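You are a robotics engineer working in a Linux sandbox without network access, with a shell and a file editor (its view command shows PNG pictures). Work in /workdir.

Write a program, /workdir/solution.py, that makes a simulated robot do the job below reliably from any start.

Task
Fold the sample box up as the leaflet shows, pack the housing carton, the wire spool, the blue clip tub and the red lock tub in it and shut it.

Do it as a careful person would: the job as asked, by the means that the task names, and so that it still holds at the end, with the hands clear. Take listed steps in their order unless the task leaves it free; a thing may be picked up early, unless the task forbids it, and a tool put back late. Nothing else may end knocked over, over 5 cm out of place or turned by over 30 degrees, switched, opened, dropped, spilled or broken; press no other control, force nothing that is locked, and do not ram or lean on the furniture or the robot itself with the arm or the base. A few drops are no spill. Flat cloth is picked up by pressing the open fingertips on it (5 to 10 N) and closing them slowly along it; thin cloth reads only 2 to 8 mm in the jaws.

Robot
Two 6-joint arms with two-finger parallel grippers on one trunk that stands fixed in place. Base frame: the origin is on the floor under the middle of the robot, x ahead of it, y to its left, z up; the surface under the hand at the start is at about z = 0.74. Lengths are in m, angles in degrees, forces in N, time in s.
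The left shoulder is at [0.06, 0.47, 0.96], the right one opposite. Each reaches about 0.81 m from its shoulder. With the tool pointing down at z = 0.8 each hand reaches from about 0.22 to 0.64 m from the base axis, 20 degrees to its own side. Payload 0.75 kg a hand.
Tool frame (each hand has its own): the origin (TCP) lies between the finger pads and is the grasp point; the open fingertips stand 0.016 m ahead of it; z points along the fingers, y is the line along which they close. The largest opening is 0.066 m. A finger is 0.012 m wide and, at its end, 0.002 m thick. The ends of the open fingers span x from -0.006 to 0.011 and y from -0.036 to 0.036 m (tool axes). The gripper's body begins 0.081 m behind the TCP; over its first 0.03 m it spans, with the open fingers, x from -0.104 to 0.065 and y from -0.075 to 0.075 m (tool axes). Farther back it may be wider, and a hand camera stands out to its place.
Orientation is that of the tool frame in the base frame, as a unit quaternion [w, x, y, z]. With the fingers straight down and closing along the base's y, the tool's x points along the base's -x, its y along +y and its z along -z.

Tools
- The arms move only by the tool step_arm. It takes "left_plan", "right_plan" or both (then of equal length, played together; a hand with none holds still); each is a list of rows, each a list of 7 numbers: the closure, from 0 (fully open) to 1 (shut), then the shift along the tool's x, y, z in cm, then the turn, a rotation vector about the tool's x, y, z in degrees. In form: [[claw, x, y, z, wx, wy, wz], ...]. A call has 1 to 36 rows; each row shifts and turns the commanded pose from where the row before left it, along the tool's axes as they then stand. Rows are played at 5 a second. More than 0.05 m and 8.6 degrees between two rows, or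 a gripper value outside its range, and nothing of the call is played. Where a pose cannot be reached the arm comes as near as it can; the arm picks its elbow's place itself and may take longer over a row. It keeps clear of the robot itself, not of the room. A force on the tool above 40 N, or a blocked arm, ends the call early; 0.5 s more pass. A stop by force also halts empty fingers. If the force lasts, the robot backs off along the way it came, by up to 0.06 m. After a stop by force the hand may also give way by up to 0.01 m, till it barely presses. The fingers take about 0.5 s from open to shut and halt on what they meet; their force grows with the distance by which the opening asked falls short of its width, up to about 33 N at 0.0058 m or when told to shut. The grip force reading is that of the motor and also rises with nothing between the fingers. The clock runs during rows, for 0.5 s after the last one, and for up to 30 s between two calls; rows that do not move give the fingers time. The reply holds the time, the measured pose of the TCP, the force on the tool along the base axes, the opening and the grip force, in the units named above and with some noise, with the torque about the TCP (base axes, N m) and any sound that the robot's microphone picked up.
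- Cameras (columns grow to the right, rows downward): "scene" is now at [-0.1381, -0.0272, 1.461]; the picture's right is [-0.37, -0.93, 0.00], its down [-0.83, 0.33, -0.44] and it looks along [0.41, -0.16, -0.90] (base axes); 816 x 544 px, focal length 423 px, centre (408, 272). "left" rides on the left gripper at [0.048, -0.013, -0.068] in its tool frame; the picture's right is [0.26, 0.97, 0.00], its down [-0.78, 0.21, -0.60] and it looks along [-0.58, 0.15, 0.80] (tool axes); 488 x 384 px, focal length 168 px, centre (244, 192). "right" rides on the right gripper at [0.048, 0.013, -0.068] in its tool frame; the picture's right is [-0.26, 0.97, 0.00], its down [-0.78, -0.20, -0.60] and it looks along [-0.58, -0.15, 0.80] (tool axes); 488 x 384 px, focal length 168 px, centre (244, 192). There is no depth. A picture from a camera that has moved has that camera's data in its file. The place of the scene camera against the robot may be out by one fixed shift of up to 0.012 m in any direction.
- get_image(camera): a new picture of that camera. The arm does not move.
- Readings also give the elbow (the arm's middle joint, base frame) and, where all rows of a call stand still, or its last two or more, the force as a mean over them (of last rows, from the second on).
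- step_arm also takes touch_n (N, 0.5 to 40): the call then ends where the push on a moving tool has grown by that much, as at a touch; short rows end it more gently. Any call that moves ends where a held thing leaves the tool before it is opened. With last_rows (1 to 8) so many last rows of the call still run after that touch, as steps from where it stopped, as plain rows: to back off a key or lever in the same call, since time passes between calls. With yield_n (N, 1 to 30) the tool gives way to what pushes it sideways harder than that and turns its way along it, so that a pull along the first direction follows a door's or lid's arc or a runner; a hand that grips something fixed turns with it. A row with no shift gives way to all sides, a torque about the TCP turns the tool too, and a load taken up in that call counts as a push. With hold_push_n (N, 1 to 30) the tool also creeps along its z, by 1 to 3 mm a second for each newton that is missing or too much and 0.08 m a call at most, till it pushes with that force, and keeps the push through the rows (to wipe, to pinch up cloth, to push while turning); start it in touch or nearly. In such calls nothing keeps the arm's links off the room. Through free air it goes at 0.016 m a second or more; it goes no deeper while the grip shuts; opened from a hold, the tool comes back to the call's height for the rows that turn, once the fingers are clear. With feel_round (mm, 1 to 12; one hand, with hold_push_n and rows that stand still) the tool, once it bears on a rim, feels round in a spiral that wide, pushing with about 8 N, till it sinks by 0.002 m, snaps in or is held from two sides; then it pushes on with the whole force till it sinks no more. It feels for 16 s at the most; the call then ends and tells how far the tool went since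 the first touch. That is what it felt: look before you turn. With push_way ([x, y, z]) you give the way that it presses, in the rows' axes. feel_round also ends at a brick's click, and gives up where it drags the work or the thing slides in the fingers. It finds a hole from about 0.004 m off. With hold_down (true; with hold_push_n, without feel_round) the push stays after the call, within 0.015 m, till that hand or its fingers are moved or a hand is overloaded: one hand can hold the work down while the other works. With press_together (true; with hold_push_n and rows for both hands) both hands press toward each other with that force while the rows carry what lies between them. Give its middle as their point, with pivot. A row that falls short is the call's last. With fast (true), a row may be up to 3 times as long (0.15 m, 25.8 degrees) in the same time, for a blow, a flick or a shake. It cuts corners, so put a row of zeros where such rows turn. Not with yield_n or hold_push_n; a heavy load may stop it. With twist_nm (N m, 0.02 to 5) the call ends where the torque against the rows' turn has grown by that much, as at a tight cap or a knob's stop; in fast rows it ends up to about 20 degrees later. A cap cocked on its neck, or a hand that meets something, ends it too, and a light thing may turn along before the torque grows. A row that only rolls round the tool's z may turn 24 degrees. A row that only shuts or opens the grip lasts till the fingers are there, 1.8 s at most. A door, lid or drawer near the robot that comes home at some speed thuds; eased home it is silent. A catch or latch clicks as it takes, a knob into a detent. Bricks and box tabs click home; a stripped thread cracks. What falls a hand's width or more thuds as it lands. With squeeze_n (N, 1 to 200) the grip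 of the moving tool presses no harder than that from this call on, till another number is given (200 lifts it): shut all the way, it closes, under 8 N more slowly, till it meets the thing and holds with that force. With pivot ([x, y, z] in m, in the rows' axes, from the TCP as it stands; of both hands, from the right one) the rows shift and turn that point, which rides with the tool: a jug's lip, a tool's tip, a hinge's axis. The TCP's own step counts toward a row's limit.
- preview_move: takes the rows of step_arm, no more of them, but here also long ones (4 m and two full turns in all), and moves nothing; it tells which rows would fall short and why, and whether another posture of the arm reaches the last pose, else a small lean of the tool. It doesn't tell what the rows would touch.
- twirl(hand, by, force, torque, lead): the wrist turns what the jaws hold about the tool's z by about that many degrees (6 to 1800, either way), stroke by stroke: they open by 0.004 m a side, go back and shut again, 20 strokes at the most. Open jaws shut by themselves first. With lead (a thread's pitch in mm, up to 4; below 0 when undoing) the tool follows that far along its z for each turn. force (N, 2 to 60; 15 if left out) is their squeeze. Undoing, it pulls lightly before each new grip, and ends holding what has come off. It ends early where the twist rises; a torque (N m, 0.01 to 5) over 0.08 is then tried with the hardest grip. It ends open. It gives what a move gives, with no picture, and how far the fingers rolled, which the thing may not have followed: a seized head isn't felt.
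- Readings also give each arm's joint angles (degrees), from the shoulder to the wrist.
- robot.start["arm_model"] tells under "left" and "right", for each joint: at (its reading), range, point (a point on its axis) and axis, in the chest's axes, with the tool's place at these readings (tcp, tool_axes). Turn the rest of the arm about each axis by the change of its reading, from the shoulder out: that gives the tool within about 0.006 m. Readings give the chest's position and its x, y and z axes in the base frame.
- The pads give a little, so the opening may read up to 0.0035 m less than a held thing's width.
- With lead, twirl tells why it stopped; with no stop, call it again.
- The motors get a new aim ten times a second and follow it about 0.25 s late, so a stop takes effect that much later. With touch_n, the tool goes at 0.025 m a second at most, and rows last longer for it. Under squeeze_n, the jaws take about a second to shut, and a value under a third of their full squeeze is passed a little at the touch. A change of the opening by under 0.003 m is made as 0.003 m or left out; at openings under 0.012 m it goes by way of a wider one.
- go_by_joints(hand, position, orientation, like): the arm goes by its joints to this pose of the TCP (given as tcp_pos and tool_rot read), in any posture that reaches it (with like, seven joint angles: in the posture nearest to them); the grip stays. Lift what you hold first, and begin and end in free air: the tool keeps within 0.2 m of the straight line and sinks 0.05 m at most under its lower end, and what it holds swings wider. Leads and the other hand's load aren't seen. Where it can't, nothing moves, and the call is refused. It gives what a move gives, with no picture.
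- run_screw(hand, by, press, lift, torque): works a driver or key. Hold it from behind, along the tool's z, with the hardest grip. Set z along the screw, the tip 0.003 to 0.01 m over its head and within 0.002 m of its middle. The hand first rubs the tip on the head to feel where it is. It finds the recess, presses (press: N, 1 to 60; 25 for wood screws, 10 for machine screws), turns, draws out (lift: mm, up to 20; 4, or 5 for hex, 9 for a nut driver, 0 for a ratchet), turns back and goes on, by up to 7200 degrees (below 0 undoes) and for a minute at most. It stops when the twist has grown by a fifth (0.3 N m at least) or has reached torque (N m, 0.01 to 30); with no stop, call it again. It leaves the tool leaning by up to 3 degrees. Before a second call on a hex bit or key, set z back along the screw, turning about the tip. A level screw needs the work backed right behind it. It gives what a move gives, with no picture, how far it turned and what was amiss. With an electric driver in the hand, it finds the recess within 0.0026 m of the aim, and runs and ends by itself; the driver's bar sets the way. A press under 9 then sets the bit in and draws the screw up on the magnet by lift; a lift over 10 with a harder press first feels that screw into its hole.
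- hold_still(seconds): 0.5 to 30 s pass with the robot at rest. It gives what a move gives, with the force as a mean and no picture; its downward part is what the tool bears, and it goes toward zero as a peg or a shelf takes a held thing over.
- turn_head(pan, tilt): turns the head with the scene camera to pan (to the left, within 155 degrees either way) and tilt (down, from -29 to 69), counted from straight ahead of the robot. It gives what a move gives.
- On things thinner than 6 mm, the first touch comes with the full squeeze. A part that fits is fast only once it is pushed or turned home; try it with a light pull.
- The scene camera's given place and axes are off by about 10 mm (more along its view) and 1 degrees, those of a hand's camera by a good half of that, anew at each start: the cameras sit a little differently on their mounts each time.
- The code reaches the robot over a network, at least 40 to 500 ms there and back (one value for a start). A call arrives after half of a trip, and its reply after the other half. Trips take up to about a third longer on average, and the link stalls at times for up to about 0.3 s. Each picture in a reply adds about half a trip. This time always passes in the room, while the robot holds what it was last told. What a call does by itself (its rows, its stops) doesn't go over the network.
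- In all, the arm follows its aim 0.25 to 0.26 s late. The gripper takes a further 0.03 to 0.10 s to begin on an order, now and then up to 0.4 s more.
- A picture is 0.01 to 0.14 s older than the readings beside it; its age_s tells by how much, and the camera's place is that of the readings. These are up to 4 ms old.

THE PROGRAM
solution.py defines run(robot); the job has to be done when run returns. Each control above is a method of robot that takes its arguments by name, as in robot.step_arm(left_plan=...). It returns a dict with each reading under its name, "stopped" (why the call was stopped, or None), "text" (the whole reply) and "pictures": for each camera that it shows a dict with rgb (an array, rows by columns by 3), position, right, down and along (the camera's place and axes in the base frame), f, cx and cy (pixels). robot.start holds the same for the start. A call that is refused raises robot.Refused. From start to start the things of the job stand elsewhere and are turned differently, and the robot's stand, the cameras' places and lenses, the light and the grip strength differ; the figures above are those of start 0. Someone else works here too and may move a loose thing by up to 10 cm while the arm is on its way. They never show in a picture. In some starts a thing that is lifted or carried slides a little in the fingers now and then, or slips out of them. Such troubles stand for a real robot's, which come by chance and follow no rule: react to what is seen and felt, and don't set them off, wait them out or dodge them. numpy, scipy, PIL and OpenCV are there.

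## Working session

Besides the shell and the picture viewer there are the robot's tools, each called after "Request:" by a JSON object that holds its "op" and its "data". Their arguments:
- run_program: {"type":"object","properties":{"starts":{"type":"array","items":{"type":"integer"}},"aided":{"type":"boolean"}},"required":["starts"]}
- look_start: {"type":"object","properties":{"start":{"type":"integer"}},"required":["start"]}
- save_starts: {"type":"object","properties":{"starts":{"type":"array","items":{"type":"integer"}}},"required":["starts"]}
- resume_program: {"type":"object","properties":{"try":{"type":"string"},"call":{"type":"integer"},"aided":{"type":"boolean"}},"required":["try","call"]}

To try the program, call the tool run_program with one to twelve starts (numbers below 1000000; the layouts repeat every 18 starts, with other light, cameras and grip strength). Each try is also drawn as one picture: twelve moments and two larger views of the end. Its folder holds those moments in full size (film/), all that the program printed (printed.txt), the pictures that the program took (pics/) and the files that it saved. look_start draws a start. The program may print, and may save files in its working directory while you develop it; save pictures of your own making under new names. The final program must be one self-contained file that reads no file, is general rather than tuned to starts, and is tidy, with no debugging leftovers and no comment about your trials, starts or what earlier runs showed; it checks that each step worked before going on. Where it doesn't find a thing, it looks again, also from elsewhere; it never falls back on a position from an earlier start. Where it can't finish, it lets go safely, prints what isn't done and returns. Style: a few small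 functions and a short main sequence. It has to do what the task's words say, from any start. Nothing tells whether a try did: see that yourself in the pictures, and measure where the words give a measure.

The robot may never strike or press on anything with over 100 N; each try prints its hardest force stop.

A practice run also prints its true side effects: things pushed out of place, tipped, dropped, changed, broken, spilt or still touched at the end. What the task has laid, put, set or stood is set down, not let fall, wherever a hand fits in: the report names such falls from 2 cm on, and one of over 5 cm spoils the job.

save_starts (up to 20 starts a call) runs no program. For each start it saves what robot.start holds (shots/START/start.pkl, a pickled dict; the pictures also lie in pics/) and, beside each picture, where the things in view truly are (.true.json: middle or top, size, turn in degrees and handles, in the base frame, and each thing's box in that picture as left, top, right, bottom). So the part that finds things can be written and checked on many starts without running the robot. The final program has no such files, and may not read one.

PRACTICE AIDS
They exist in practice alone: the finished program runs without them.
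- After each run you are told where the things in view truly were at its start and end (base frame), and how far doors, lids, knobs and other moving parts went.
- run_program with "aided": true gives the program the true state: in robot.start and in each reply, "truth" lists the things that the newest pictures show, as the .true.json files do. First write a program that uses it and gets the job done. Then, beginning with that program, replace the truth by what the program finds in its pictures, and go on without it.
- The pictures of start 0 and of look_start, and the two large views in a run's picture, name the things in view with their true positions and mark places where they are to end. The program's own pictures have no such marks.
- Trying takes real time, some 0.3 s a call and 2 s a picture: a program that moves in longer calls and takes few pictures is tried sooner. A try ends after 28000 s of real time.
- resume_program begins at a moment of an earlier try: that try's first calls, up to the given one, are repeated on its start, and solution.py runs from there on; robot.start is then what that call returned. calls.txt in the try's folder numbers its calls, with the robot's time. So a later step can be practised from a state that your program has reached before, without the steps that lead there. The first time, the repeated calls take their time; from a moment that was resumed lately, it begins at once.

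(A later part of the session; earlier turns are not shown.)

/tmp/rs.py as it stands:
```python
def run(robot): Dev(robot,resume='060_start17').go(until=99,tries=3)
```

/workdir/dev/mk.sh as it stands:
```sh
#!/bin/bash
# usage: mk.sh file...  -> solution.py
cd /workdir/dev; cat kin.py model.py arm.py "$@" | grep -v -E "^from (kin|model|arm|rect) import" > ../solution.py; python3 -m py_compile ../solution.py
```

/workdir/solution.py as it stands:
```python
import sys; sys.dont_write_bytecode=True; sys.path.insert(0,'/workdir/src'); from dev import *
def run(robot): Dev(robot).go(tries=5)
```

```bash
cd /workdir; ls; ls src dev; wc -l src/*.py; cat dev/lg.sh; cat src/mk.sh; cat src/rs.sh
```

```text
__pycache__
dev
pics
runs
shots
solution.py
src
start0
v
dev:
a1.py
a2.py
a3.py
a4.py
a5.py
a5b.py
a6.py
a7.py
a8.py
arm.py
bare.pkl
common.py
dry.py
dry2.py
dryall.sh
e1.py
e2.py
e3.py
e4.py
e5.py
e6.py
e7.py
e8.py
e9.py
fake.py
fits.pkl
g.pkl
kin.py
lg.sh
maps.py
mk.sh
model.py
mont.py
ov.py
plans.py
raw.py
rect.py
st.py
t_b.py
t_e.py
t_h.py
t_it.py
t_items.py
t_m.py
t_p.py
t_s.py
t_s2.py
t_see.py
t_w.py

src:
a_base.py
b_arm.py
c_box.py
d2_find.py
d_see.py
dev.py
e_look.py
f_pack.py
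g_fold.py
h_main.py
lib.py
mk.sh
old
rs.sh
   107 src/a_base.py
   220 src/b_arm.py
   154 src/c_box.py
   106 src/d2_find.py
   193 src/d_see.py
    90 src/dev.py
   182 src/e_look.py
   177 src/f_pack.py
   443 src/g_fold.py
    95 src/h_main.py
  1677 src/lib.py
  3444 total
#!/bin/bash
# lg.sh RUN from to
awk -v a=${2:-0} -v b=${3:-9999} '$1>=a && $1<=b' /workdir/runs/$1*/out.txt | cut -c1-190
#!/bin/bash
# mk.sh [experiment file]: development build
cd /workdir/src; cat a_base.py b_arm.py c_box.py d_see.py d2_find.py e_look.py f_pack.py g_fold.py h_main.py > lib.py; (echo "import sys; sys.dont_write_bytecode=True; sys.path.insert(0,'/workdir/src'); from dev import *"; cat "${@:-/dev/null}") > ../solution.py; python3 -B -c "import dev"
#!/bin/bash
# rs.sh RUN [until] [tries]: solution.py goes on from a saved state
echo "def run(robot): Dev(robot,resume='$1').go(until=${2:-99},tries=${3:-3})" > /tmp/rs.py; bash /workdir/src/mk.sh /tmp/rs.py
```

```bash
cd /workdir/src; cat a_base.py b_arm.py c_box.py
```

```text
"""Fold the sample box, pack the four parts in it and shut it.

Lengths are in mm, angles in degrees (joints in radians); poses are 4 x 4 matrices.
"""
from collections import namedtuple
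from contextlib import suppress
from itertools import product

import cv2
import numpy as np
from scipy.optimize import least_squares
from scipy.spatial.transform import Rotation

X, Y, Z = np.eye(3)
TABLE = 740.0
CARD = 3.0
OPEN = 66.0


class Trouble(Exception):
    """A step did not work."""


def need(condition, complaint):
    if not condition:
        raise Trouble(complaint)


# ---------------------------------------------------------------- geometry

def sin(angle):
    return np.sin(np.radians(angle))


def cos(angle):
    return np.cos(np.radians(angle))


def unit(v):
    return v / (np.linalg.norm(v, axis=-1, keepdims=True) + 1e-12)


def distance(points, place):
    """The level distance of points from a place."""
    return np.linalg.norm(np.asarray(points)[..., :2] - place[:2], axis=-1)


def pose_of(rot, pos):
    pose = np.eye(4)
    pose[:3, :3], pose[:3, 3] = rot, pos
    return pose


def shift(x=0.0, y=0.0, z=0.0):
    return pose_of(np.eye(3), (x, y, z))


def turn(axis, angle=1.0):
    return pose_of(cv2.Rodrigues(np.radians(angle) * np.asarray(axis, float))[0], 0)


def inv(pose):
    return pose_of(pose[:3, :3].T, -pose[:3, :3].T @ pose[:3, 3])


def apply(pose, points):
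    return np.asarray(points) @ pose[:3, :3].T + pose[:3, 3]


def rotvec(pose):
    return Rotation.from_matrix(pose[:3, :3]).as_rotvec(degrees=True)


def blend(a, b, t):
    return pose_of((a @ turn(rotvec(inv(a) @ b), t))[:3, :3], (1 - t) * a[:3, 3] + t * b[:3, 3])


def strides(change, length, angle):
    """How many steps of at most this length and angle a change of pose takes."""
    return max(np.linalg.norm(change[:3, 3]) / length, np.linalg.norm(rotvec(change)) / angle)


def sweep(start, end, step=6.0):
    return np.linspace(start, end, int(abs(end - start) / step) + 2)


def tip(camera=1, finger=0.0):
    """The hand pointing down, closing along x, with a fingertip place at the origin.

    camera: the side (+y or -y) its camera is on; finger: that place's x from the jaws' middle.
    """
    axes = np.c_[camera * Y, camera * X, -Z]
    return shift(-finger) @ pose_of(axes, 0) @ shift(-3.4, 0, -16)


def camera_pose(picture):
    axes = Rotation.from_matrix(np.c_[picture["right"], picture["down"], picture["along"]])
    return pose_of(axes.as_matrix(), 1e3 * np.array(picture["position"]))


def nudge(twist, pivot=(0, 0, 0)):
    """A small shift and turn (six numbers) about a pivot."""
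    return shift(*twist[:3]) @ shift(*pivot) @ turn(twist[3:6]) @ inv(shift(*pivot))


def twist_of(change, pivot=(0, 0, 0)):
    return np.r_[apply(change, pivot) - pivot, rotvec(change)]

# ---------------------------------------------------------------- arms

Step = namedtuple("Step", "pose gap push rows pace on", defaults=(None, None, None, 1, 20.0, 0.0))
JOINTS = [0, 1, 3, 4, 5, 6]
ELBOW_UP = np.radians([50, 25, 75, 0, 70, 0])
STIFFNESS = 1e3 * np.array([55, 265, 227, 12, 37, 12])
HAND = list(product((-104, 65), (-75, 75), (-81, -111)))


class Arm:
    """One arm; its commands allow for joint offsets, sag, friction and the wanted push."""

    def __init__(self, name, start):
        model, chest = start["arm_model"][name], np.array(start["chest position"])
        self.name = name
        self.zero = np.radians(model["at"])[JOINTS]
        self.limits = np.radians(model["range"])[JOINTS]
        self.points = 1e3 * (np.array(model["point"])[JOINTS] + chest)
        self.axes = unit(np.array(model["axis"])[JOINTS])
        axes = Rotation.from_matrix(np.transpose(model["tool_axes"])).as_matrix()
        self.home = pose_of(axes, 1e3 * (model["tcp"] + chest))
        self.shoulder = self.points[0]
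        self.offset = np.zeros(6)
        self.read(start)
        self.given_mount = self.mount = inv(self.reading) @ camera_pose(start["pictures"][name])
        self.gap, self.way_back = self.opening, []
        self.settle(self.reading, self.joints)

    def read(self, reply):
        w, x, y, z = reply[self.name + "_tool_rot"]
        rot = Rotation.from_quat([x, y, z, w]).as_matrix()
        self.reading = pose_of(rot, 1e3 * np.array(reply[self.name + "_tcp_pos"]))
        self.joints = self.refine(np.radians(reply[self.name + "_joint angles"])[JOINTS],
                                  self.reading)
        self.opening = 1e3 * reply[self.name + "_opening"]
        self.grip = reply[self.name + "_grasp_force"]
        self.force = np.linalg.norm(reply[self.name + "_contact_force"])

    def settle(self, command, joints):
        self.command, self.wanted, self.heading = command, joints, np.zeros(6)
        self.aim, self.wrench = self.forward(joints + self.offset)[0], np.zeros(6)

    def forward(self, joints):
        """The tool's pose and Jacobian at these joint angles."""
        pose, points, axes = np.eye(4), [], []
        for point, axis, angle in zip(self.points, self.axes, np.degrees(joints - self.zero)):
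            points.append(apply(pose, point))
            axes.append(pose[:3, :3] @ axis)
            rot = turn(axis, angle)[:3, :3]
            pose = pose @ pose_of(rot, point - rot @ point)
        pose = pose @ self.home
        return pose, np.c_[np.cross(axes, pose[:3, 3] - points), axes].T

    def refine(self, joints, pose, damping=1e-4):
        """One Newton step of the joints towards this pose."""
        weights = np.repeat([1e-3, 1], 3)
        now, jac = self.forward(joints)
        error = weights * np.r_[pose[:3, 3] - now[:3, 3], np.radians(rotvec(pose @ inv(now)))]
        jac = weights[:, None] * jac
        change = np.linalg.solve(jac.T @ jac + damping * np.eye(6), jac.T @ error)
        return joints + change / max(1, np.abs(change).max() / 0.3)

    def inverse(self, pose, near=None):
        """Joint readings at which the tool truly has this pose."""
        joints = (ELBOW_UP if near is None else near) + self.offset
        for _ in range(60):
            joints, before = self.refine(joints, pose, 1e-6), joints
            if np.abs(joints - before).max() < 1e-4:
                break
        miss = np.linalg.norm(self.forward(joints)[0][:3, 3] - pose[:3, 3])
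        joints = joints - self.offset
        if near is None:
            joints = (joints + np.pi) % (2 * np.pi) - np.pi
        need(miss < 0.1 and (self.limits[:, 0] < joints).all() and (joints < self.limits[:, 1]).all(),
             f"the {self.name} hand cannot reach {pose[:3, 3].round()}")
        return joints

    def margin(self, path):
        """How far (degrees) the joints stay from their limits along a path of poses."""
        joints, least = None, np.inf
        try:
            for pose in path:
                x, _, z = apply(pose, HAND).T
                need(((x > 178) | (z > 848)).all(), "the robot's platform is in the way")
                joints = self.inverse(pose, joints)
                least = min(least, np.abs(joints[:, None] - self.limits).min())
        except Trouble:
            return -1.0
        return np.degrees(least)

    def easiest(self, paths):
        return max(paths, key=lambda key: self.margin(paths[key]))

    @property
    def pose(self):
        return self.forward(self.joints + self.offset)[0]

    def command_for(self, joints, heading=0.0, wrench=(0,) * 6):
        jac = self.forward(joints)[1]
        lever = -jac[2] / 1e3
        sag = np.array([0, 2.7, 0.9, 2.6, 1.8, 0]) * lever
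        friction = np.array([0.18, 0.25 + 1.7 * abs(lever[1]), 0.48, 0.18, 0.28, 0.24])
        lead = np.radians(friction * heading - sag) + jac.T @ wrench / STIFFNESS
        return self.forward(joints + lead)[0]

    def row(self, pose, gap, wrench):
        joints = self.inverse(pose, self.wanted)
        self.heading = np.clip(self.heading + np.degrees(joints - self.wanted) / 0.06, -1, 1)
        command = self.command_for(joints, self.heading, wrench)
        change = inv(self.command) @ command
        change = blend(np.eye(4), change, 1 / max(1, strides(change, 48, 8.4)))
        self.command, self.wanted = self.command @ change, joints
        closure = 1.0 if gap < 10 else max(0.0, 1 - gap / OPEN)
        return [float(v) for v in (closure, *change[:3, 3] / 10, *rotvec(change))]

    def rows(self, steps):
        rows = []
        for step in steps:
            pose = self.aim if step.pose is None else step.pose
            gap = self.gap if step.gap is None else step.gap
            wrench = self.wrench
            if step.push is not None:
                force = -step.push * Z if np.isscalar(step.push) else np.array(step.push)
                wrench = np.r_[force, np.cross(pose[:3, :3] @ (3.4, step.on, 16), force)]
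            count = int(np.ceil(max(step.rows, strides(inv(self.aim) @ pose, step.pace, 6.01))))
            for t in np.arange(1, count + 1) / count:
                rows.append(self.row(blend(self.aim, pose, t), self.gap + t * (gap - self.gap),
                                     self.wrench + t * (wrench - self.wrench)))
            self.aim, self.gap, self.wrench = pose, gap, wrench
        return rows


class Body:
    """Both arms and the link to the robot."""

    def __init__(self, robot, start):
        self.robot, self.clicked = robot, False
        self.arms = self.left, self.right = Arm("left", start), Arm("right", start)

    def take(self, reply, moved):
        """Take in a reply; after a stop both arms are commanded to where they stand."""
        self.reply = reply
        self.clicked |= "click" in reply["text"]
        for arm in self.arms:
            arm.read(reply)
        if reply["stopped"]:
            for arm in self.arms:
                arm.command = arm.command_for(arm.joints)
            for arm in moved:
                arm.settle(arm.command, arm.joints)
                arm.gap = arm.opening
            raise Trouble(reply["stopped"])
        if "out of reach" in reply["text"]:
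            need(all(strides(inv(arm.aim) @ arm.pose, 12, 8) < 1 for arm in moved), "a hand fell short")

    def jump(self, arm, pose):
        """Go through free air by the joints; this also pins down the commanded pose."""
        joints = arm.inverse(pose)
        command = arm.command_for(joints)
        x, y, z, w = Rotation.from_matrix(command[:3, :3]).as_quat().tolist()
        try:
            reply = self.robot.go_by_joints(
                hand=arm.name, position=(command[:3, 3] / 1e3).tolist(), orientation=[w, x, y, z],
                like=np.degrees(np.insert(joints, 2, 0)).tolist())
        except self.robot.Refused as refusal:
            raise Trouble(str(refusal)) from None
        arm.settle(command, joints)
        self.take(reply, [arm])

    def move(self, arm, *steps, **options):
        self.move_both({arm: steps}, **options)

    def move_both(self, plans, **options):
        before = {arm: dict(vars(arm)) for arm in plans}
        try:
            plans = {arm: arm.rows(steps) for arm, steps in plans.items()}
        except Trouble:
            for arm in plans:
                vars(arm).update(before[arm])
            raise
        count = max(map(len, plans.values()))
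        for rows in plans.values():
            rows += [rows[-1][:1] + [0.0] * 6] * (count - len(rows))
        for i in range(0, count, 36):
            part = {arm.name + "_plan": rows[i:i + 36] for arm, rows in plans.items()}
            self.take(self.robot.step_arm(**part, **options), plans)

    def stroke(self, arm, step, helper):
        """A step in which the card may slide out of the fingers while the helper holds the box."""
        for _ in range(4):
            try:
                return self.move(arm, step)
            except Trouble as trouble:
                need("left the tool" in str(trouble), str(trouble))
                self.move(helper, Step(rows=2))

    def release(self, arm, gap=24):
        arm.way_back = []
        self.move(arm, Step(gap=gap, push=0, rows=3), Step(arm.aim @ shift(z=-60)),
                  Step(gap=60, rows=2))

    def park(self, *arms):
        for arm in arms or self.arms:
            spot = shift(230, 420 * np.sign(arm.shoulder[1]), 1060) @ turn(Z, 90) @ tip()
            if strides(inv(arm.aim) @ spot, 50, 20) > 1:
                self.jump(arm, spot)

    def let_go(self):
        """Set down what is held up, open the hands and lift them clear."""
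        for arm in sorted(self.arms, key=lambda arm: (len(arm.way_back), -arm.pose[2, 3])):
            if arm.way_back and arm.opening > 1:
                arm.gap = 0
                with suppress(Trouble):
                    self.move(arm, *[Step(pose, pace=10) for pose in arm.way_back])
            if arm.pose[2, 3] < TABLE + 220:
                with suppress(Trouble):
                    self.release(arm, np.clip(arm.opening + 14, 24, OPEN))
                with suppress(Trouble):
                    self.move(arm, Step(shift(z=70) @ arm.aim, push=0), squeeze_n=200)

# ---------------------------------------------------------------- the box

def both_sides(half):
    return half + [(x, -y) for x, y in reversed(half)]


def mirrored(outline):
    return [(x, -y) for x, y in reversed(outline)]


def ear(length):
    return [(0, 2.9), (length, 2.9), (length, 35.2), (length - 20.4, 45.3), (0, 45.3)]


WING = [(0, 4.4), (16.2, 12.6), (28.7, 28.4), (39.3, 49.1), (39.3, 131.4), (0, 146.7)]
# Each panel: parent, hinge place and heading in the parent, outline. A panel's x runs away
# from its hinge and its z is the normal of its inner face. The base's y points to the front wall.
PANELS = {
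    "base": (None, (0, 0), 0, both_sides([(-86.5, -81.5), (86.5, -81.5)])),
    "far side": ("base", (86.5, 0), 0, both_sides([(0, -78), (47.2, -78)])),
    "near side": ("base", (-86.5, 0), 180, both_sides([(0, -78), (47.2, -78)])),
    "far front ear": ("far side", (0, 78), 90, mirrored(ear(60))),
    "far back ear": ("far side", (0, -78), -90, ear(55.2)),
    "near front ear": ("near side", (0, -78), -90, ear(60)),
    "near back ear": ("near side", (0, 78), 90, mirrored(ear(55.2))),
    "front": ("base", (0, 81.5), 90, both_sides([(0, -87.9), (47, -87.9)])),
    "top": ("front", (47, 0), 0, both_sides([(0, -87.9), (6.8, -87.9)])),
    "inner": ("top", (6.8, 0), 0, both_sides([(0, -82.8), (44.8, -82.8)])),
    "back": ("base", (0, -81.5), -90, both_sides([(0, -86.6), (47.1, -86.6)])),
    "lid": ("back", (47.1, 0), 0, both_sides([(0, -82), (152.9, -82)])),
    "flap": ("lid", (152.9, 0), 0, both_sides([(0, -77.8), (39.2, -65.8)])),
    "far wing": ("lid", (0, 82), 90, mirrored(WING)),
    "near wing": ("lid", (0, -82), -90, WING),
}
HINGES = list(PANELS)[1:]
SLOT = [(29.6, 72.6), (29.6, 76.4), (65.3, 76.4), (65.3, 72.6)]
CUTS = {
    "base": [SLOT, [(-x, y) for x, y in reversed(SLOT)]],
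    "inner": [both_sides([(0, -82.8), (44.8, -82.8), (44.8, -64.3), (47.8, -64.3),
                          (47.8, -30.7), (44.8, -30.7)])],
}
Edges = namedtuple("Edges", "points outward along motion free")


def lying(x, y, yaw):
    return shift(x, y, TABLE + CARD / 2) @ turn(Z, yaw)


def levelled(pose):
    return lying(*pose[:2, 3], rotvec(pose)[2])


class Box:
    """Where the blank lies and how far each crease is folded."""

    def __init__(self, pose, angles=None):
        self.pose, self.angles = pose, dict.fromkeys(HINGES, 0.0) | (angles or {})

    def bent(self, **angles):
        return Box(self.pose, self.angles | angles)

    def frame(self, name, angle=None):
        parent, place, heading, _ = PANELS[name]
        if parent is None:
            return self.pose
        angle = self.angles[name] if angle is None else angle
        return self.frame(parent) @ shift(*place) @ turn(Z, heading) @ turn(Y, -angle)

    def frames(self):
        return np.array([self.frame(name) for name in PANELS])

    def nudged(self, change, pivot):
        angles = {name: self.angles[name] + step for name, step in zip(HINGES, change[6:])}
        return Box(nudge(change, pivot) @ self.pose, angles)

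    def covers(self, eye, points):
        """For each panel and point: whether the panel lies between the eye and the point."""
        covered = []
        for frame, (*_, outline) in zip(self.frames(), PANELS.values()):
            start, ends = apply(inv(frame), eye), apply(inv(frame), points)
            share = (start[2] - np.sign(start[2]) * CARD / 2) / (start[2] - ends[:, 2] + 1e-9)
            hits = start + share[:, None] * (ends - start)
            ahead = (1 - share) * np.linalg.norm(ends - start, axis=1)
            covered.append((share > 0) & (ahead > 1) & inside(outline, hits))
        return np.array(covered)

    def rims(self):
        """Points on the cut edges and creases."""
        points, _, owner, _ = BORDERS
        frames = self.frames()[owner]
        return np.einsum("nij,nj->ni", frames[:, :3, :3], points) + frames[:, :3, 3]

    def standing(self):
        points = self.rims()
        return points[points[:, 2] > TABLE + 15]

    def edges(self, eye):
        """The cut edges that can be seen from the eye, and the creases that form the outline."""
        _, outward, owner, crease = BORDERS
        frames, points = self.frames(), self.rims()
        rot = frames[owner, :3, :3]
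        outward = np.einsum("nij,nj->ni", rot, outward)
        normal, ray = rot[:, :, 2], unit(points - eye)
        along, facing = np.cross(normal, outward), (ray * normal).sum(1, keepdims=True)
        aside = unit(np.cross(ray, along)) * np.sign(-facing)
        points = points + CARD / 2 * np.where(crease, aside, -np.sign(facing) * normal)
        free = ~self.covers(eye, eye + 9 * (points + CARD * aside - eye)).any(0)
        seen = ~self.covers(eye, points).any(0) & np.where(crease[:, 0], free, np.abs(facing[:, 0]) > 0.1)
        motion = np.cross(points[:, None] - frames[1:, :3, 3], frames[1:, :3, 1])
        motion *= np.radians(1) * CARRIED[owner][:, :, None]
        return Edges(*(v[seen] for v in (points, aside, along, motion, free)))


def inside(outline, points):
    corners = np.array(outline, float)
    sides, rays = np.roll(corners, -1, 0) - corners, points[:, None, :2] - corners
    return (sides[:, 0] * rays[..., 1] > sides[:, 1] * rays[..., 0]).all(1)


def lineage(name):
    return [name] + lineage(PANELS[name][0]) if name else []


def dots(line, spacing):
    """Points along a line of corners, and the line's direction at each."""
    line = np.array(line, float)
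    points, along = [], []
    for a, b in zip(line, line[1:]):
        count = max(1, int(np.linalg.norm(b - a) / spacing))
        points += list(np.linspace(a, b, count + 2)[1:-1])
        along += [unit(b - a)] * count
    return np.array(points), np.array(along)


def borders():
    """Points round the panels: place, outward direction, panel number, and whether on a crease."""
    flat, found = Box(np.eye(4)).frames(), []
    outlines = [outline for *_, outline in PANELS.values()]
    for number, name in enumerate(PANELS):
        for line in CUTS.get(name, [outlines[number]]):
            points, along = dots([(x, y, 0) for x, y in line + line[:1]], 4)
            outward = np.cross(along, Z)
            beyond = apply(flat[number], points + outward / 2)
            joined = np.any([inside(outline, apply(inv(frame), beyond)) for frame, outline
                             in zip(flat, outlines)], 0) & (name != "base")
            keep = ~joined | (points[:, 0] == 0)
            found.append([v[keep] for v in (points, outward, np.full(len(keep), number),
                                            joined[:, None])])
    return [np.concatenate(part) for part in zip(*found)]


BORDERS = borders()
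CARRIED = np.array([[hinge in lineage(name) for hinge in HINGES] for name in PANELS])
```

```bash
cd /workdir/src; cat d_see.py d2_find.py e_look.py
```

```text
# ---------------------------------------------------------------- seeing

Fit = namedtuple("Fit", "model cover support")
Shot = namedtuple("Shot", "arm joints seen pivot weight stay")


def sample(image, pixels):
    return cv2.remap(image, *np.moveaxis(pixels, -1, 0).astype("f4"), cv2.INTER_LINEAR,
                     borderMode=cv2.BORDER_REPLICATE)


class Picture:
    """A picture, its camera's pose, and maps of where it shows card and robot."""

    def __init__(self, data, pose, gains=1.0):
        self.pose, self.focal = pose, data["f"]
        self.centre = np.array([data["cx"], data["cy"]]) - 0.5
        self.rgb = cv2.GaussianBlur((data["rgb"] * gains).astype("f4"), (0, 0), 0.6)
        smooth = cv2.GaussianBlur(self.rgb, (0, 0), 1)
        red, green, blue = smooth.transpose(2, 0, 1)
        total = smooth.sum(2) + 15
        warm, ruddy = (red - blue) / total, (red - green) / total
        card = (warm > 0.09) & (warm < 0.32) & (ruddy > 0.03) & (ruddy < 0.15) & (total > 110)
        black = ((smooth.max(2) < 62) & (red - blue < 20)).astype("u1")
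        patch = np.ones((7, 7), "u1")
        self.robot = cv2.dilate(cv2.morphologyEx(black, cv2.MORPH_OPEN, patch), patch).astype("f4")
        self.card = card.astype("f4")
        self.tan = np.maximum(self.rgb[..., 0] - self.rgb[..., 2], 0) + 0.15 * self.rgb[..., 1]
        self.rough = cv2.morphologyEx(np.log(self.rgb + 15), cv2.MORPH_GRADIENT, np.ones((3, 3))).max(2)

    def project(self, points):
        local = apply(inv(self.pose), points)
        return self.focal * local[..., :2] / np.maximum(local[..., 2:], 1e-3) + self.centre

    def shows(self, pixels):
        return ((pixels > 2) & (pixels < 2 * self.centre - 2)).all(-1)

    def card_edge(self, lines):
        """How sharply card ends at each place along lines of pixels."""
        tan = sample(self.tan, lines)
        drop = tan[:, 4:-8] - tan[:, 8:-4]
        good = (sample(self.card, lines[:, :-12]) > 0.5) & (drop > 0.15 * (tan[:, 4:-8] + 10))
        return drop, good & (sample(self.robot, lines[:, 6:-6]) < 0.1)

    def finger_edge(self, lines):
        light = sample(self.rgb.max(2), lines)
        rise = light[:, 8:-4] - light[:, 4:-8]
        return rise, (light[:, :-12].clip(62) == 62) & (rise > 15)

    def match(self, edges, detector, reach):
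        """For the edge points in view: the way across each, and how far off the edge is seen."""
        pixels = self.project(edges.points)
        view = self.shows(pixels)
        if detector == self.card_edge and view.any():
            view[view] = sample(self.robot, pixels[view, None])[:, 0] < 0.1
        edges, pixels = Edges(*(v[view] for v in edges)), pixels[view]
        if not view.any():
            return edges, pixels, np.zeros(0)
        along = self.project(edges.points + 0.1 * edges.along) - pixels
        across = unit(np.c_[along[:, 1], -along[:, 0]])
        out = self.project(edges.points + 0.1 * edges.outward) - pixels
        across *= np.sign((across * out).sum(1))[:, None]
        steps = np.arange(-reach - 3, reach + 3.1, 0.5)
        lines = pixels[:, None] + steps[:, None] * across[:, None]
        strength, good = detector(lines)
        steps = steps[6:-6]
        score = strength * (good & self.shows(lines[:, 6:-6])) * np.exp(-0.75 * (steps / reach) ** 2)
        rows, peak = np.arange(len(pixels)), score.argmax(1)
        best = peak.clip(1, len(steps) - 2)
        a, b, c = (strength[rows, best + k] for k in (-1, 0, 1))
        offset = steps[best] + 0.5 * np.clip(0.5 * (a - c) / np.minimum(a - 2 * b + c, -1e-6), -1, 1)
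        offset += 0.4 * (detector == self.card_edge)
        return edges, across, np.where((peak == best) & (score[rows, peak] > 0), offset, np.nan)

    def fit(self, model, spread, pivot, detector, reaches=(16, 10, 6, 4, 3, 2)):
        """Shift, turn and bend a model, within its spread, till its edges lie on those seen."""
        eye, prior = self.pose[:3, 3], np.diag(np.maximum(spread, 1e-3) ** -2.0)
        total = np.zeros(len(spread))
        for reach in reaches:
            edges, across, offset = self.match(model.edges(eye), detector, reach)
            found, offset = np.isfinite(offset), np.nan_to_num(offset)
            local = apply(inv(self.pose), edges.points)
            slope = np.c_[across, -(across * local[:, :2]).sum(1) / local[:, 2]]
            slope = (slope * self.focal / local[:, 2:]) @ self.pose[:3, :3].T
            jac = np.c_[slope, np.radians(np.cross(edges.points - pivot, slope)),
                        np.einsum("nki,ni->nk", edges.motion, slope)]
            change = np.zeros(len(spread))
            for scale in np.maximum(0.5, 0.5 * reach * 0.8 ** np.arange(8)):
                error = offset - jac @ change
                weight = found / (1 + (error / scale) ** 2) ** 2 / max(scale, 1.5) ** 2
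                information = jac.T @ (jac * weight[:, None]) + prior
                change = np.linalg.solve(information, jac.T @ (weight * offset) - prior @ total)
            model, total = model.nudged(change, pivot), total + change
        near = (found & (np.abs(offset - jac @ change) < 1))[edges.free]
        return Fit(model, np.linalg.inv(information), near.sum() / (len(near) + 8))

    def evidence(self, box):
        """How well a box's cut edges fall on places where the picture is not plain."""
        points = box.rims()[~BORDERS[3][:, 0]]
        pixels = self.project(points)[:, None]
        seen = (self.shows(pixels) & (sample(self.robot, pixels) < 0.1))[:, 0]
        seen &= ~box.covers(self.pose[:3, 3], points + 3 * unit(self.pose[:3, 3] - points)).any(0)
        return seen @ (np.minimum(sample(self.rough, pixels)[:, 0] / 0.3, 1) - 0.55)

    def top_view(self, image, points):
        """An image's values at a grid of points, and whether each point is in the picture."""
        pixels = self.project(points)
        return sample(image, pixels), self.shows(pixels)


def grid(middle, half, cell):
    """Points on a level patch; rows run along x, columns along y."""
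    rows, columns = (np.broadcast_to(half, 2) // cell).astype(int)
    x, y = cell * np.mgrid[-rows:rows + 1, -columns:columns + 1]
    return np.dstack([x, y, 0 * x]) + np.asarray(middle, float)


def matches(image, stamp):
    return cv2.filter2D(image.astype("f4"), -1, stamp.astype("f4"), borderType=cv2.BORDER_CONSTANT)


def colour_gains(data):
    """Gains that make the table a middle grey in this camera."""
    picture = Picture(data, camera_pose(data))
    colours, view = picture.top_view(picture.rgb, grid((390, -75, TABLE), (110, 525), 5))
    colours = colours[view]
    light = np.percentile(colours.sum(1), 80)
    colours = colours[colours.sum(1) > 0.35 * light]
    colours = colours[np.argsort(colours[:, 0] / (colours[:, 2] + 1))]
    grey = colours[len(colours) // 16:len(colours) // 4].mean(0)
    return grey.mean() / grey * 370 / light


class Fingers:
    """The outline of the open fingertips, as the hand's camera sees it."""

    OUTLINE = [(15.8, 41, -14), (8.6, 32.9, 15.8), (-1.8, 33.1, 16), (-7.5, 33.1, -14)]

    def __init__(self, pose):
        self.pose = pose

    def nudged(self, change, pivot):
        return Fingers(nudge(change, pivot) @ self.pose)

    def edges(self, eye):
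        points, along = (np.r_[v, v * (1, -1, 1)] for v in dots(self.OUTLINE, 2))
        middle = np.c_[np.full(len(points), 4), 35 * np.sign(points[:, 1]), np.zeros(len(points))]
        rot = self.pose[:3, :3]
        return Edges(apply(self.pose, points), unit(points - middle) @ rot.T, along @ rot.T,
                     np.zeros((len(points), 0, 3)), np.ones(len(points), bool))


def explain(arms, shots, stays):
    """Find the joint offsets and camera mounts that explain the shots of the lying box.

    stays: the box's rough pose for each time that it lay still; returns the true ones.
    """
    spread = np.r_[[2, 2, 2, 3, 3, 6, 6, 6, 6, 0.7, 0.7, 0.7] * 2, [15, 15, 3] * len(stays)]

    def unpack(x):
        offsets = {arm: np.radians(x[12 * i:12 * i + 6]) for i, arm in enumerate(arms)}
        mounts = {arm: arm.given_mount @ nudge(x[12 * i + 6:12 * i + 12])
                  for i, arm in enumerate(arms)}
        boxes = [stay @ shift(dx, dy) @ turn(Z, yaw)
                 for stay, (dx, dy, yaw) in zip(stays, x[24:].reshape(-1, 3))]
        return offsets, mounts, boxes

    def errors(x):
        offsets, mounts, boxes = unpack(x)
        parts = [x / spread]
        for shot in shots:
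            eye = mounts[shot.arm]
            if shot.stay is not None:
                tool = shot.arm.forward(shot.joints + offsets[shot.arm])[0]
                eye = inv(boxes[shot.stay]) @ tool @ eye
            parts.append(shot.weight @ twist_of(inv(shot.seen) @ eye, shot.pivot))
        return np.concatenate(parts)

    offsets, mounts, boxes = unpack(least_squares(errors, 0 * spread, loss="soft_l1", f_scale=3).x)
    for arm in arms:
        arm.offset, arm.mount = offsets[arm], mounts[arm]
        arm.aim = arm.forward(arm.wanted + arm.offset)[0]
    return boxes


def shot_of(arm, picture, fit, pivot, slack, stay):
    """What a fit tells about the camera's pose against the model, in the camera's axes."""
    rot = np.kron(np.eye(2), picture.pose[:3, :3])
    cover = rot.T @ fit.cover[:6, :6] @ rot + np.diag(np.repeat(slack, 3) ** 2)
    return Shot(arm, arm.joints, inv(fit.model.pose) @ picture.pose, apply(inv(picture.pose), pivot),
                np.linalg.inv(np.linalg.cholesky(cover)), stay)


# ---------------------------------------------------------------- finding things

BENCH = shift(450, 0, TABLE)
CELL = 5
PLAN = grid(BENCH[:3, 3], (300, 550), CELL)
HEIGHT = 22.0
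# Each part: half its length and width, the radius of its corners, its rim's and its core's colour.
PARTS = {
    "housing carton": ((27, 19), 0, "pale", "pale"),
    "wire spool": ((22, 22), 22, "dark", "yellow"),
    "blue clip tub": ((22, 22), 22, "blue", "pale"),
    "red lock tub": ((22, 22), 22, "red", "pale"),
}


def shadow(box, points, eye):
    """Which points of a grid the box hides from an eye."""
    return box.covers(eye, points.reshape(-1, 3) - Z).any(0).reshape(points.shape[:2])


def find_box(picture, box, radius, turned, cell=6):
    """The box's rough pose within a distance and an angle of where it is thought to be."""
    middle = np.r_[box.pose[:2, 3], TABLE]
    points, patch = grid(middle, radius + 380, cell), grid(middle, 380, cell)
    shown, view = picture.top_view((2 * picture.card - 1) * (1 - picture.robot), points)
    allowed, best = np.linalg.norm(points - middle, axis=2) < radius, (0, None)
    for yaw in sweep(-turned, turned, 4):
        stamp = shadow(Box(box.pose @ turn(Z, yaw), box.angles), patch, picture.pose[:3, 3])
        score = allowed * matches(shown * view, stamp / stamp.sum())
        if score.max() > best[0]:
            place = points.reshape(-1, 3)[score.argmax()]
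            best = score.max(), lying(*place[:2], rotvec(box.pose)[2] + yaw)
    return Box(best[1], box.angles) if best[0] > 0.1 else box


def colours(rgb, view, cell):
    """Where a top view has each of the parts' colours."""
    red, green, blue = rgb.transpose(2, 0, 1)
    total, light, white = rgb.sum(2) + 15, rgb.max(2), rgb.min(2)
    lit = view & (light > 62)

    def ground(image):
        image = np.where(lit, image, np.median(image[lit]))
        return cv2.medianBlur(image.clip(0, 255).astype("u1"), int(110 / cell) | 1)

    unlettered = cv2.morphologyEx(white, cv2.MORPH_CLOSE, np.ones((int(8 / cell) | 1,) * 2))
    return {"pale": unlettered > 1.2 * ground(white),
            "dark": (light < 0.65 * ground(light)) & (red - blue < 0.2 * light + 10),
            "yellow": np.minimum(red, green) - blue > 0.2 * total,
            "blue": blue - red > 0.15 * total, "red": red - np.maximum(green, blue) > 0.17 * total}


def outside(name, yaw, points):
    """How far points lie outside the outline of a part at the origin."""
    half, corner = PARTS[name][:2]
    beyond = np.abs(apply(turn(Z, -yaw), points)[..., :2]) - half + corner
    return np.linalg.norm(beyond.clip(0), axis=-1) + beyond.max(-1).clip(max=0) - corner


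def match_part(picture, name, near, half, cell, yaws):
    """The best place for a part's rim, core and surroundings in a top view, and its score."""
    rim_colour, core_colour = PARTS[name][2:]
    top = near[:3, 3] + HEIGHT * Z
    points, patch = grid(top, np.add(half, 50), cell), grid((0, 0, 0), 60, cell)
    rgb, view = picture.top_view(picture.rgb, points)
    if not (view & (rgb.max(2) > 62)).any():
        return 0.0, near
    has, ray, best = colours(rgb, view, cell), picture.pose[:3, 3] - top, (0.0, near)
    core = outside(name, 0, patch) < -12
    cored = np.minimum(2 * matches(has[core_colour] & view, core / core.sum()), 1)
    cored *= 1 - 0.1 * distance(points, top) / max(110, np.max(half))
    for yaw in yaws:
        swept = [outside(name, yaw, patch - t * ray / ray[2]) for t in np.linspace(0, HEIGHT, 5)]
        rim, band = np.abs(swept[0] + 3) < 3, np.abs(np.min(swept, 0) - 4) < 4
        score = cored * matches(has[rim_colour] & view, rim / rim.sum() - band / band.sum())
        if score.max() > best[0]:
            place = points.reshape(-1, 3)[score.argmax()] - HEIGHT * Z
            best = score.max(), shift(*place) @ turn(Z, yaw)
    return best


def find_part(picture, name, near, half):
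    """A part's pose, if it is seen on the level of a given pose and within `half` of it."""
    score, pose = 0.0, near
    for span, cell, step in [(half, 3, 15), (16, 1.5, 3)]:
        yaws = [0] if PARTS[name][1] else range(0, 180, step)
        score, pose = match_part(picture, name, pose, span, cell, yaws)
    return pose if score > (0.35 if PARTS[name][1] else 0.78) else None


def clearance(taken):
    """How far each place on PLAN lies from the nearest one taken."""
    return CELL * cv2.distanceTransform((~taken).astype("u1"), cv2.DIST_L2, 5)


def bare_table(picture, things):
    """Where on PLAN the table is seen bare: the plain grey patch that lies round these things."""
    rgb, view = picture.top_view(picture.rgb, PLAN)
    light = np.log(rgb.sum(2) + 15)
    grey = (np.ptp(rgb, axis=2) < 0.16 * rgb.max(2)) & (light > np.log(150))
    even = cv2.morphologyEx(light, cv2.MORPH_GRADIENT, np.ones((3, 3))) < 0.16
    plain = cv2.morphologyEx((view & grey & even).astype("u1"), cv2.MORPH_OPEN, np.ones((3, 3)))
    labels = cv2.connectedComponents(plain)[1]
    return labels == np.bincount(labels[things], labels[things] > 0).argmax()


# ---------------------------------------------------------------- looking about

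# Views for calibration: target on the blank, lean away from and across the arm, roll, distance.
VIEWS = [(0, 30, 15, 0, 0, 170), (-60, 60, 25, 20, 100, 120), (50, 70, 5, -25, -110, 120),
         (-50, -90, 0, -20, 40, 110), (40, 110, 35, 0, -50, 100), (30, -70, 10, 15, 150, 110)]


def pointing(way, camera):
    """Tool axes with the fingers along one direction and the camera towards another."""
    side = unit(np.cross(way, camera))
    return pose_of(np.c_[np.cross(side, way), side, way], 0)


def viewpoint(arm, target, away, across, roll, span):
    """A pose from which the hand's camera sees the target, as far as the arm reaches."""
    out = unit((target - arm.shoulder) * (1, 1, 0))
    way = unit(out * sin(away) + np.cross(Z, out) * sin(across) - Z * cos(away))
    place = target - way * span
    beyond = distance(place - 150 * way, arm.shoulder) - 520
    if beyond > 0:
        place = place - beyond * out + Z * min(beyond / 3, 60)
        way = unit(way + 0.6 * min(beyond / 150, 1) * out)
    return shift(*place) @ pointing(way, -out) @ turn(Z, roll)


def best_fit(picture, boxes, spread, pivot, reach):
    """Fit each box; the first is preferred unless the picture speaks for another."""
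    fits = [picture.fit(box, spread, pivot, picture.card_edge, (reach, 16, 10, 6, 4, 3, 2))
            for box in boxes]
    return max(fits, key=lambda fit: picture.evidence(fit.model) + 40 * fit.support + 4 * (fit is fits[0]))


def maybe(creases, *rests):
    """Angles at which a crease, or a chain of them, may have come to rest."""
    return [dict(zip(creases.split(", "), np.atleast_1d(angles))) for angles in rests]


def any_rest(crease):
    return maybe(crease, 0, 12, 25, 42, 60, 80)


FRONT_RESTS = maybe("front, top, inner", (0, 0, 0), (27, 1, 1), (45, 10, 5), (50, 45, 8),
                    (50, 55, 35), (50, 52, 60), (90, 85, 95))
LID_RESTS = maybe("back, lid", (0, 0), (20, 4), (40, 8), (45, 25), (45, 45), (90, 70), (90, 88))


class Looker(Body):
    """Knows where the box and the parts are."""

    def __init__(self, robot, start):
        super().__init__(robot, start)
        self.gains = {name: colour_gains(data) for name, data in start["pictures"].items()}
        self.shots, self.stays, self.fingers, self.brightest = [], [], {}, {}
        self.box, self.parts, self.packed = Box(lying(400, -150, 0)), {}, set()
        self.scene_error = np.eye(4)

    def picture(self, arm):
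        data = self.robot.get_image(camera=arm.name)["pictures"][arm.name]
        arm.joints = arm.refine(arm.joints, camera_pose(data) @ inv(arm.given_mount))
        return Picture(data, arm.pose @ arm.mount, self.gains[arm.name])

    def overview(self):
        self.park()
        data = self.robot.get_image(camera="scene")["pictures"]["scene"]
        return Picture(data, inv(self.scene_error) @ camera_pose(data), self.gains["scene"])

    def lookouts(self):
        """Pictures of the whole bench, from one place after the other."""
        yield self.overview()
        for arm in self.arms:
            self.jump(arm, viewpoint(arm, np.r_[380, arm.shoulder[1] / 4, TABLE], 0, 0, 0, 260))
            picture = self.picture(arm)
            self.park(arm)
            yield picture

    def spread(self, slid, tilt, unsure=()):
        return np.r_[slid, slid, 3 * tilt, tilt, tilt, slid / 3,
                     [8 if name in unsure else 2 if self.box.angles[name] > 3 else 0.2
                      for name in HINGES]]

    def search(self, picture, radius=160, turned=32, tilt=0.4):
        """The box as a picture of the whole bench shows it."""
        rough = find_box(picture, Box(levelled(self.box.pose), self.box.angles), radius, turned)
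        fit = best_fit(picture, [rough], self.spread(10, tilt), picture.pose[:3, 3], 16)
        self.note_fit(None, picture, fit)
        return fit

    def take_stock(self):
        """Find the box and the loose parts; a part that is hidden stays where it was last seen."""
        found = False
        for picture in self.lookouts():
            if not found:
                fit = self.search(picture)
                found = fit.support > 0.45
                self.box = Box(levelled(fit.model.pose), self.box.angles) if found else self.box
            for name in PARTS.keys() - self.packed:
                area = (self.parts[name], 130) if name in self.parts else (BENCH, (240, 480))
                pose = find_part(picture, name, *area)
                if pose is not None:
                    self.parts[name] = pose
            if found and len(self.parts) == len(PARTS):
                return picture
        raise Trouble(f"not to be seen: {', '.join(PARTS.keys() - self.parts) or 'the box'}")

    def calibrate(self, views):
        """Look at the lying box from several postures and learn the arms' and cameras' errors."""
        before = self.search(self.overview(), *((160, 32) if self.stays else (350, 180)), 1.2)
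        need(before.support > 0.45, "the box is not to be seen")
        self.box = Box(levelled(before.model.pose), self.box.angles)
        self.stays.append(self.box.pose)
        earlier = list(self.shots)
        for arm in self.right, self.left:
            for x, y, *view in views:
                with suppress(Trouble):
                    self.jump(arm, viewpoint(arm, apply(self.box.pose, (x, y, 0)), *view))
                    self.shoot(arm)
            self.park(arm)
        picture = self.overview()
        after = best_fit(picture, [before.model], self.spread(2, 0.2), picture.pose[:3, 3], 16)
        if after.support < 0.45 or strides(inv(before.model.pose) @ after.model.pose, 3, 1) > 1:
            self.shots = earlier
            self.adjust()
            raise Trouble("the box moved while it was looked at")
        for arm in self.arms:
            need(sum(shot.arm is arm for shot in self.shots) > 2, f"the {arm.name} camera saw too little")
            self.find_fingers(arm)
        self.adjust()
        self.scene_error = self.scene_error @ after.model.pose @ inv(self.box.pose)

    def shoot(self, arm):
        """Add a picture of the box to the calibration."""
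        picture, pivot = self.picture(arm), arm.pose[:3, 3]
        brightest = self.brightest.setdefault(arm, picture)
        brightest.rgb = np.maximum(brightest.rgb, picture.rgb)
        known = sum(shot.arm is arm for shot in self.shots) > 2
        boxes = [self.box] if known else [self.box, find_box(picture, self.box, 70, 12)]
        spread = np.r_[np.repeat([4, 1.5] if known else [12, 4], 3), self.spread(0, 0)[6:]]
        fit = best_fit(picture, boxes, spread, pivot, 24)
        self.note_fit(arm, picture, fit)
        if fit.support > 0.4:
            self.shots.append(shot_of(arm, picture, fit, pivot, (0.5, 0.17), len(self.stays) - 1))
            self.adjust()

    def find_fingers(self, arm):
        """Place the hand's camera against its open fingers, which stay dark in all its pictures."""
        if arm not in self.fingers:
            picture = self.brightest[arm]
            picture.pose = arm.mount
            fit = picture.fit(Fingers(np.eye(4)), np.repeat([4, 0.7], 3), 0 * Z, picture.finger_edge)
            self.note_fit(arm, picture, fit)
            self.fingers[arm] = shot_of(arm, picture, fit, 0 * Z, (0.2, 0.1), None)

    def adjust(self):
        self.stays = explain(self.arms, self.shots + list(self.fingers.values()), self.stays)
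        self.box = Box(self.stays[-1], self.box.angles)

    def note_fit(self, *a):
        pass

    def glance(self, arm, *doubts, slid=6):
        """Update the box if the hand's picture shows it well; each doubt lists other angles."""
        picture, box = self.picture(arm), self.box
        for others in doubts or [[]]:
            box = Box(levelled(box.pose), box.angles)
            boxes = [box] + [box.bent(**angles) for angles in others]
            spread = self.spread(slid, 0.4, set().union(*others))
            fit = best_fit(picture, boxes, spread, arm.pose[:3, 3], 4 * slid)
            box = fit.model
        self.note_fit(arm, picture, fit)
        if fit.support > 0.35:
            self.box = box
        return fit.support > 0.35

    def see(self, arm, *doubts):
        need(self.glance(arm, *doubts), "the box is not where it should be")

    def inspect(self, arm, y, *doubts):
        """See the box from well above its near side."""
        self.jump(arm, self.box.pose @ shift(-70, y, 200) @ turn(Z, 90) @ tip())
        self.see(arm, *doubts)
```

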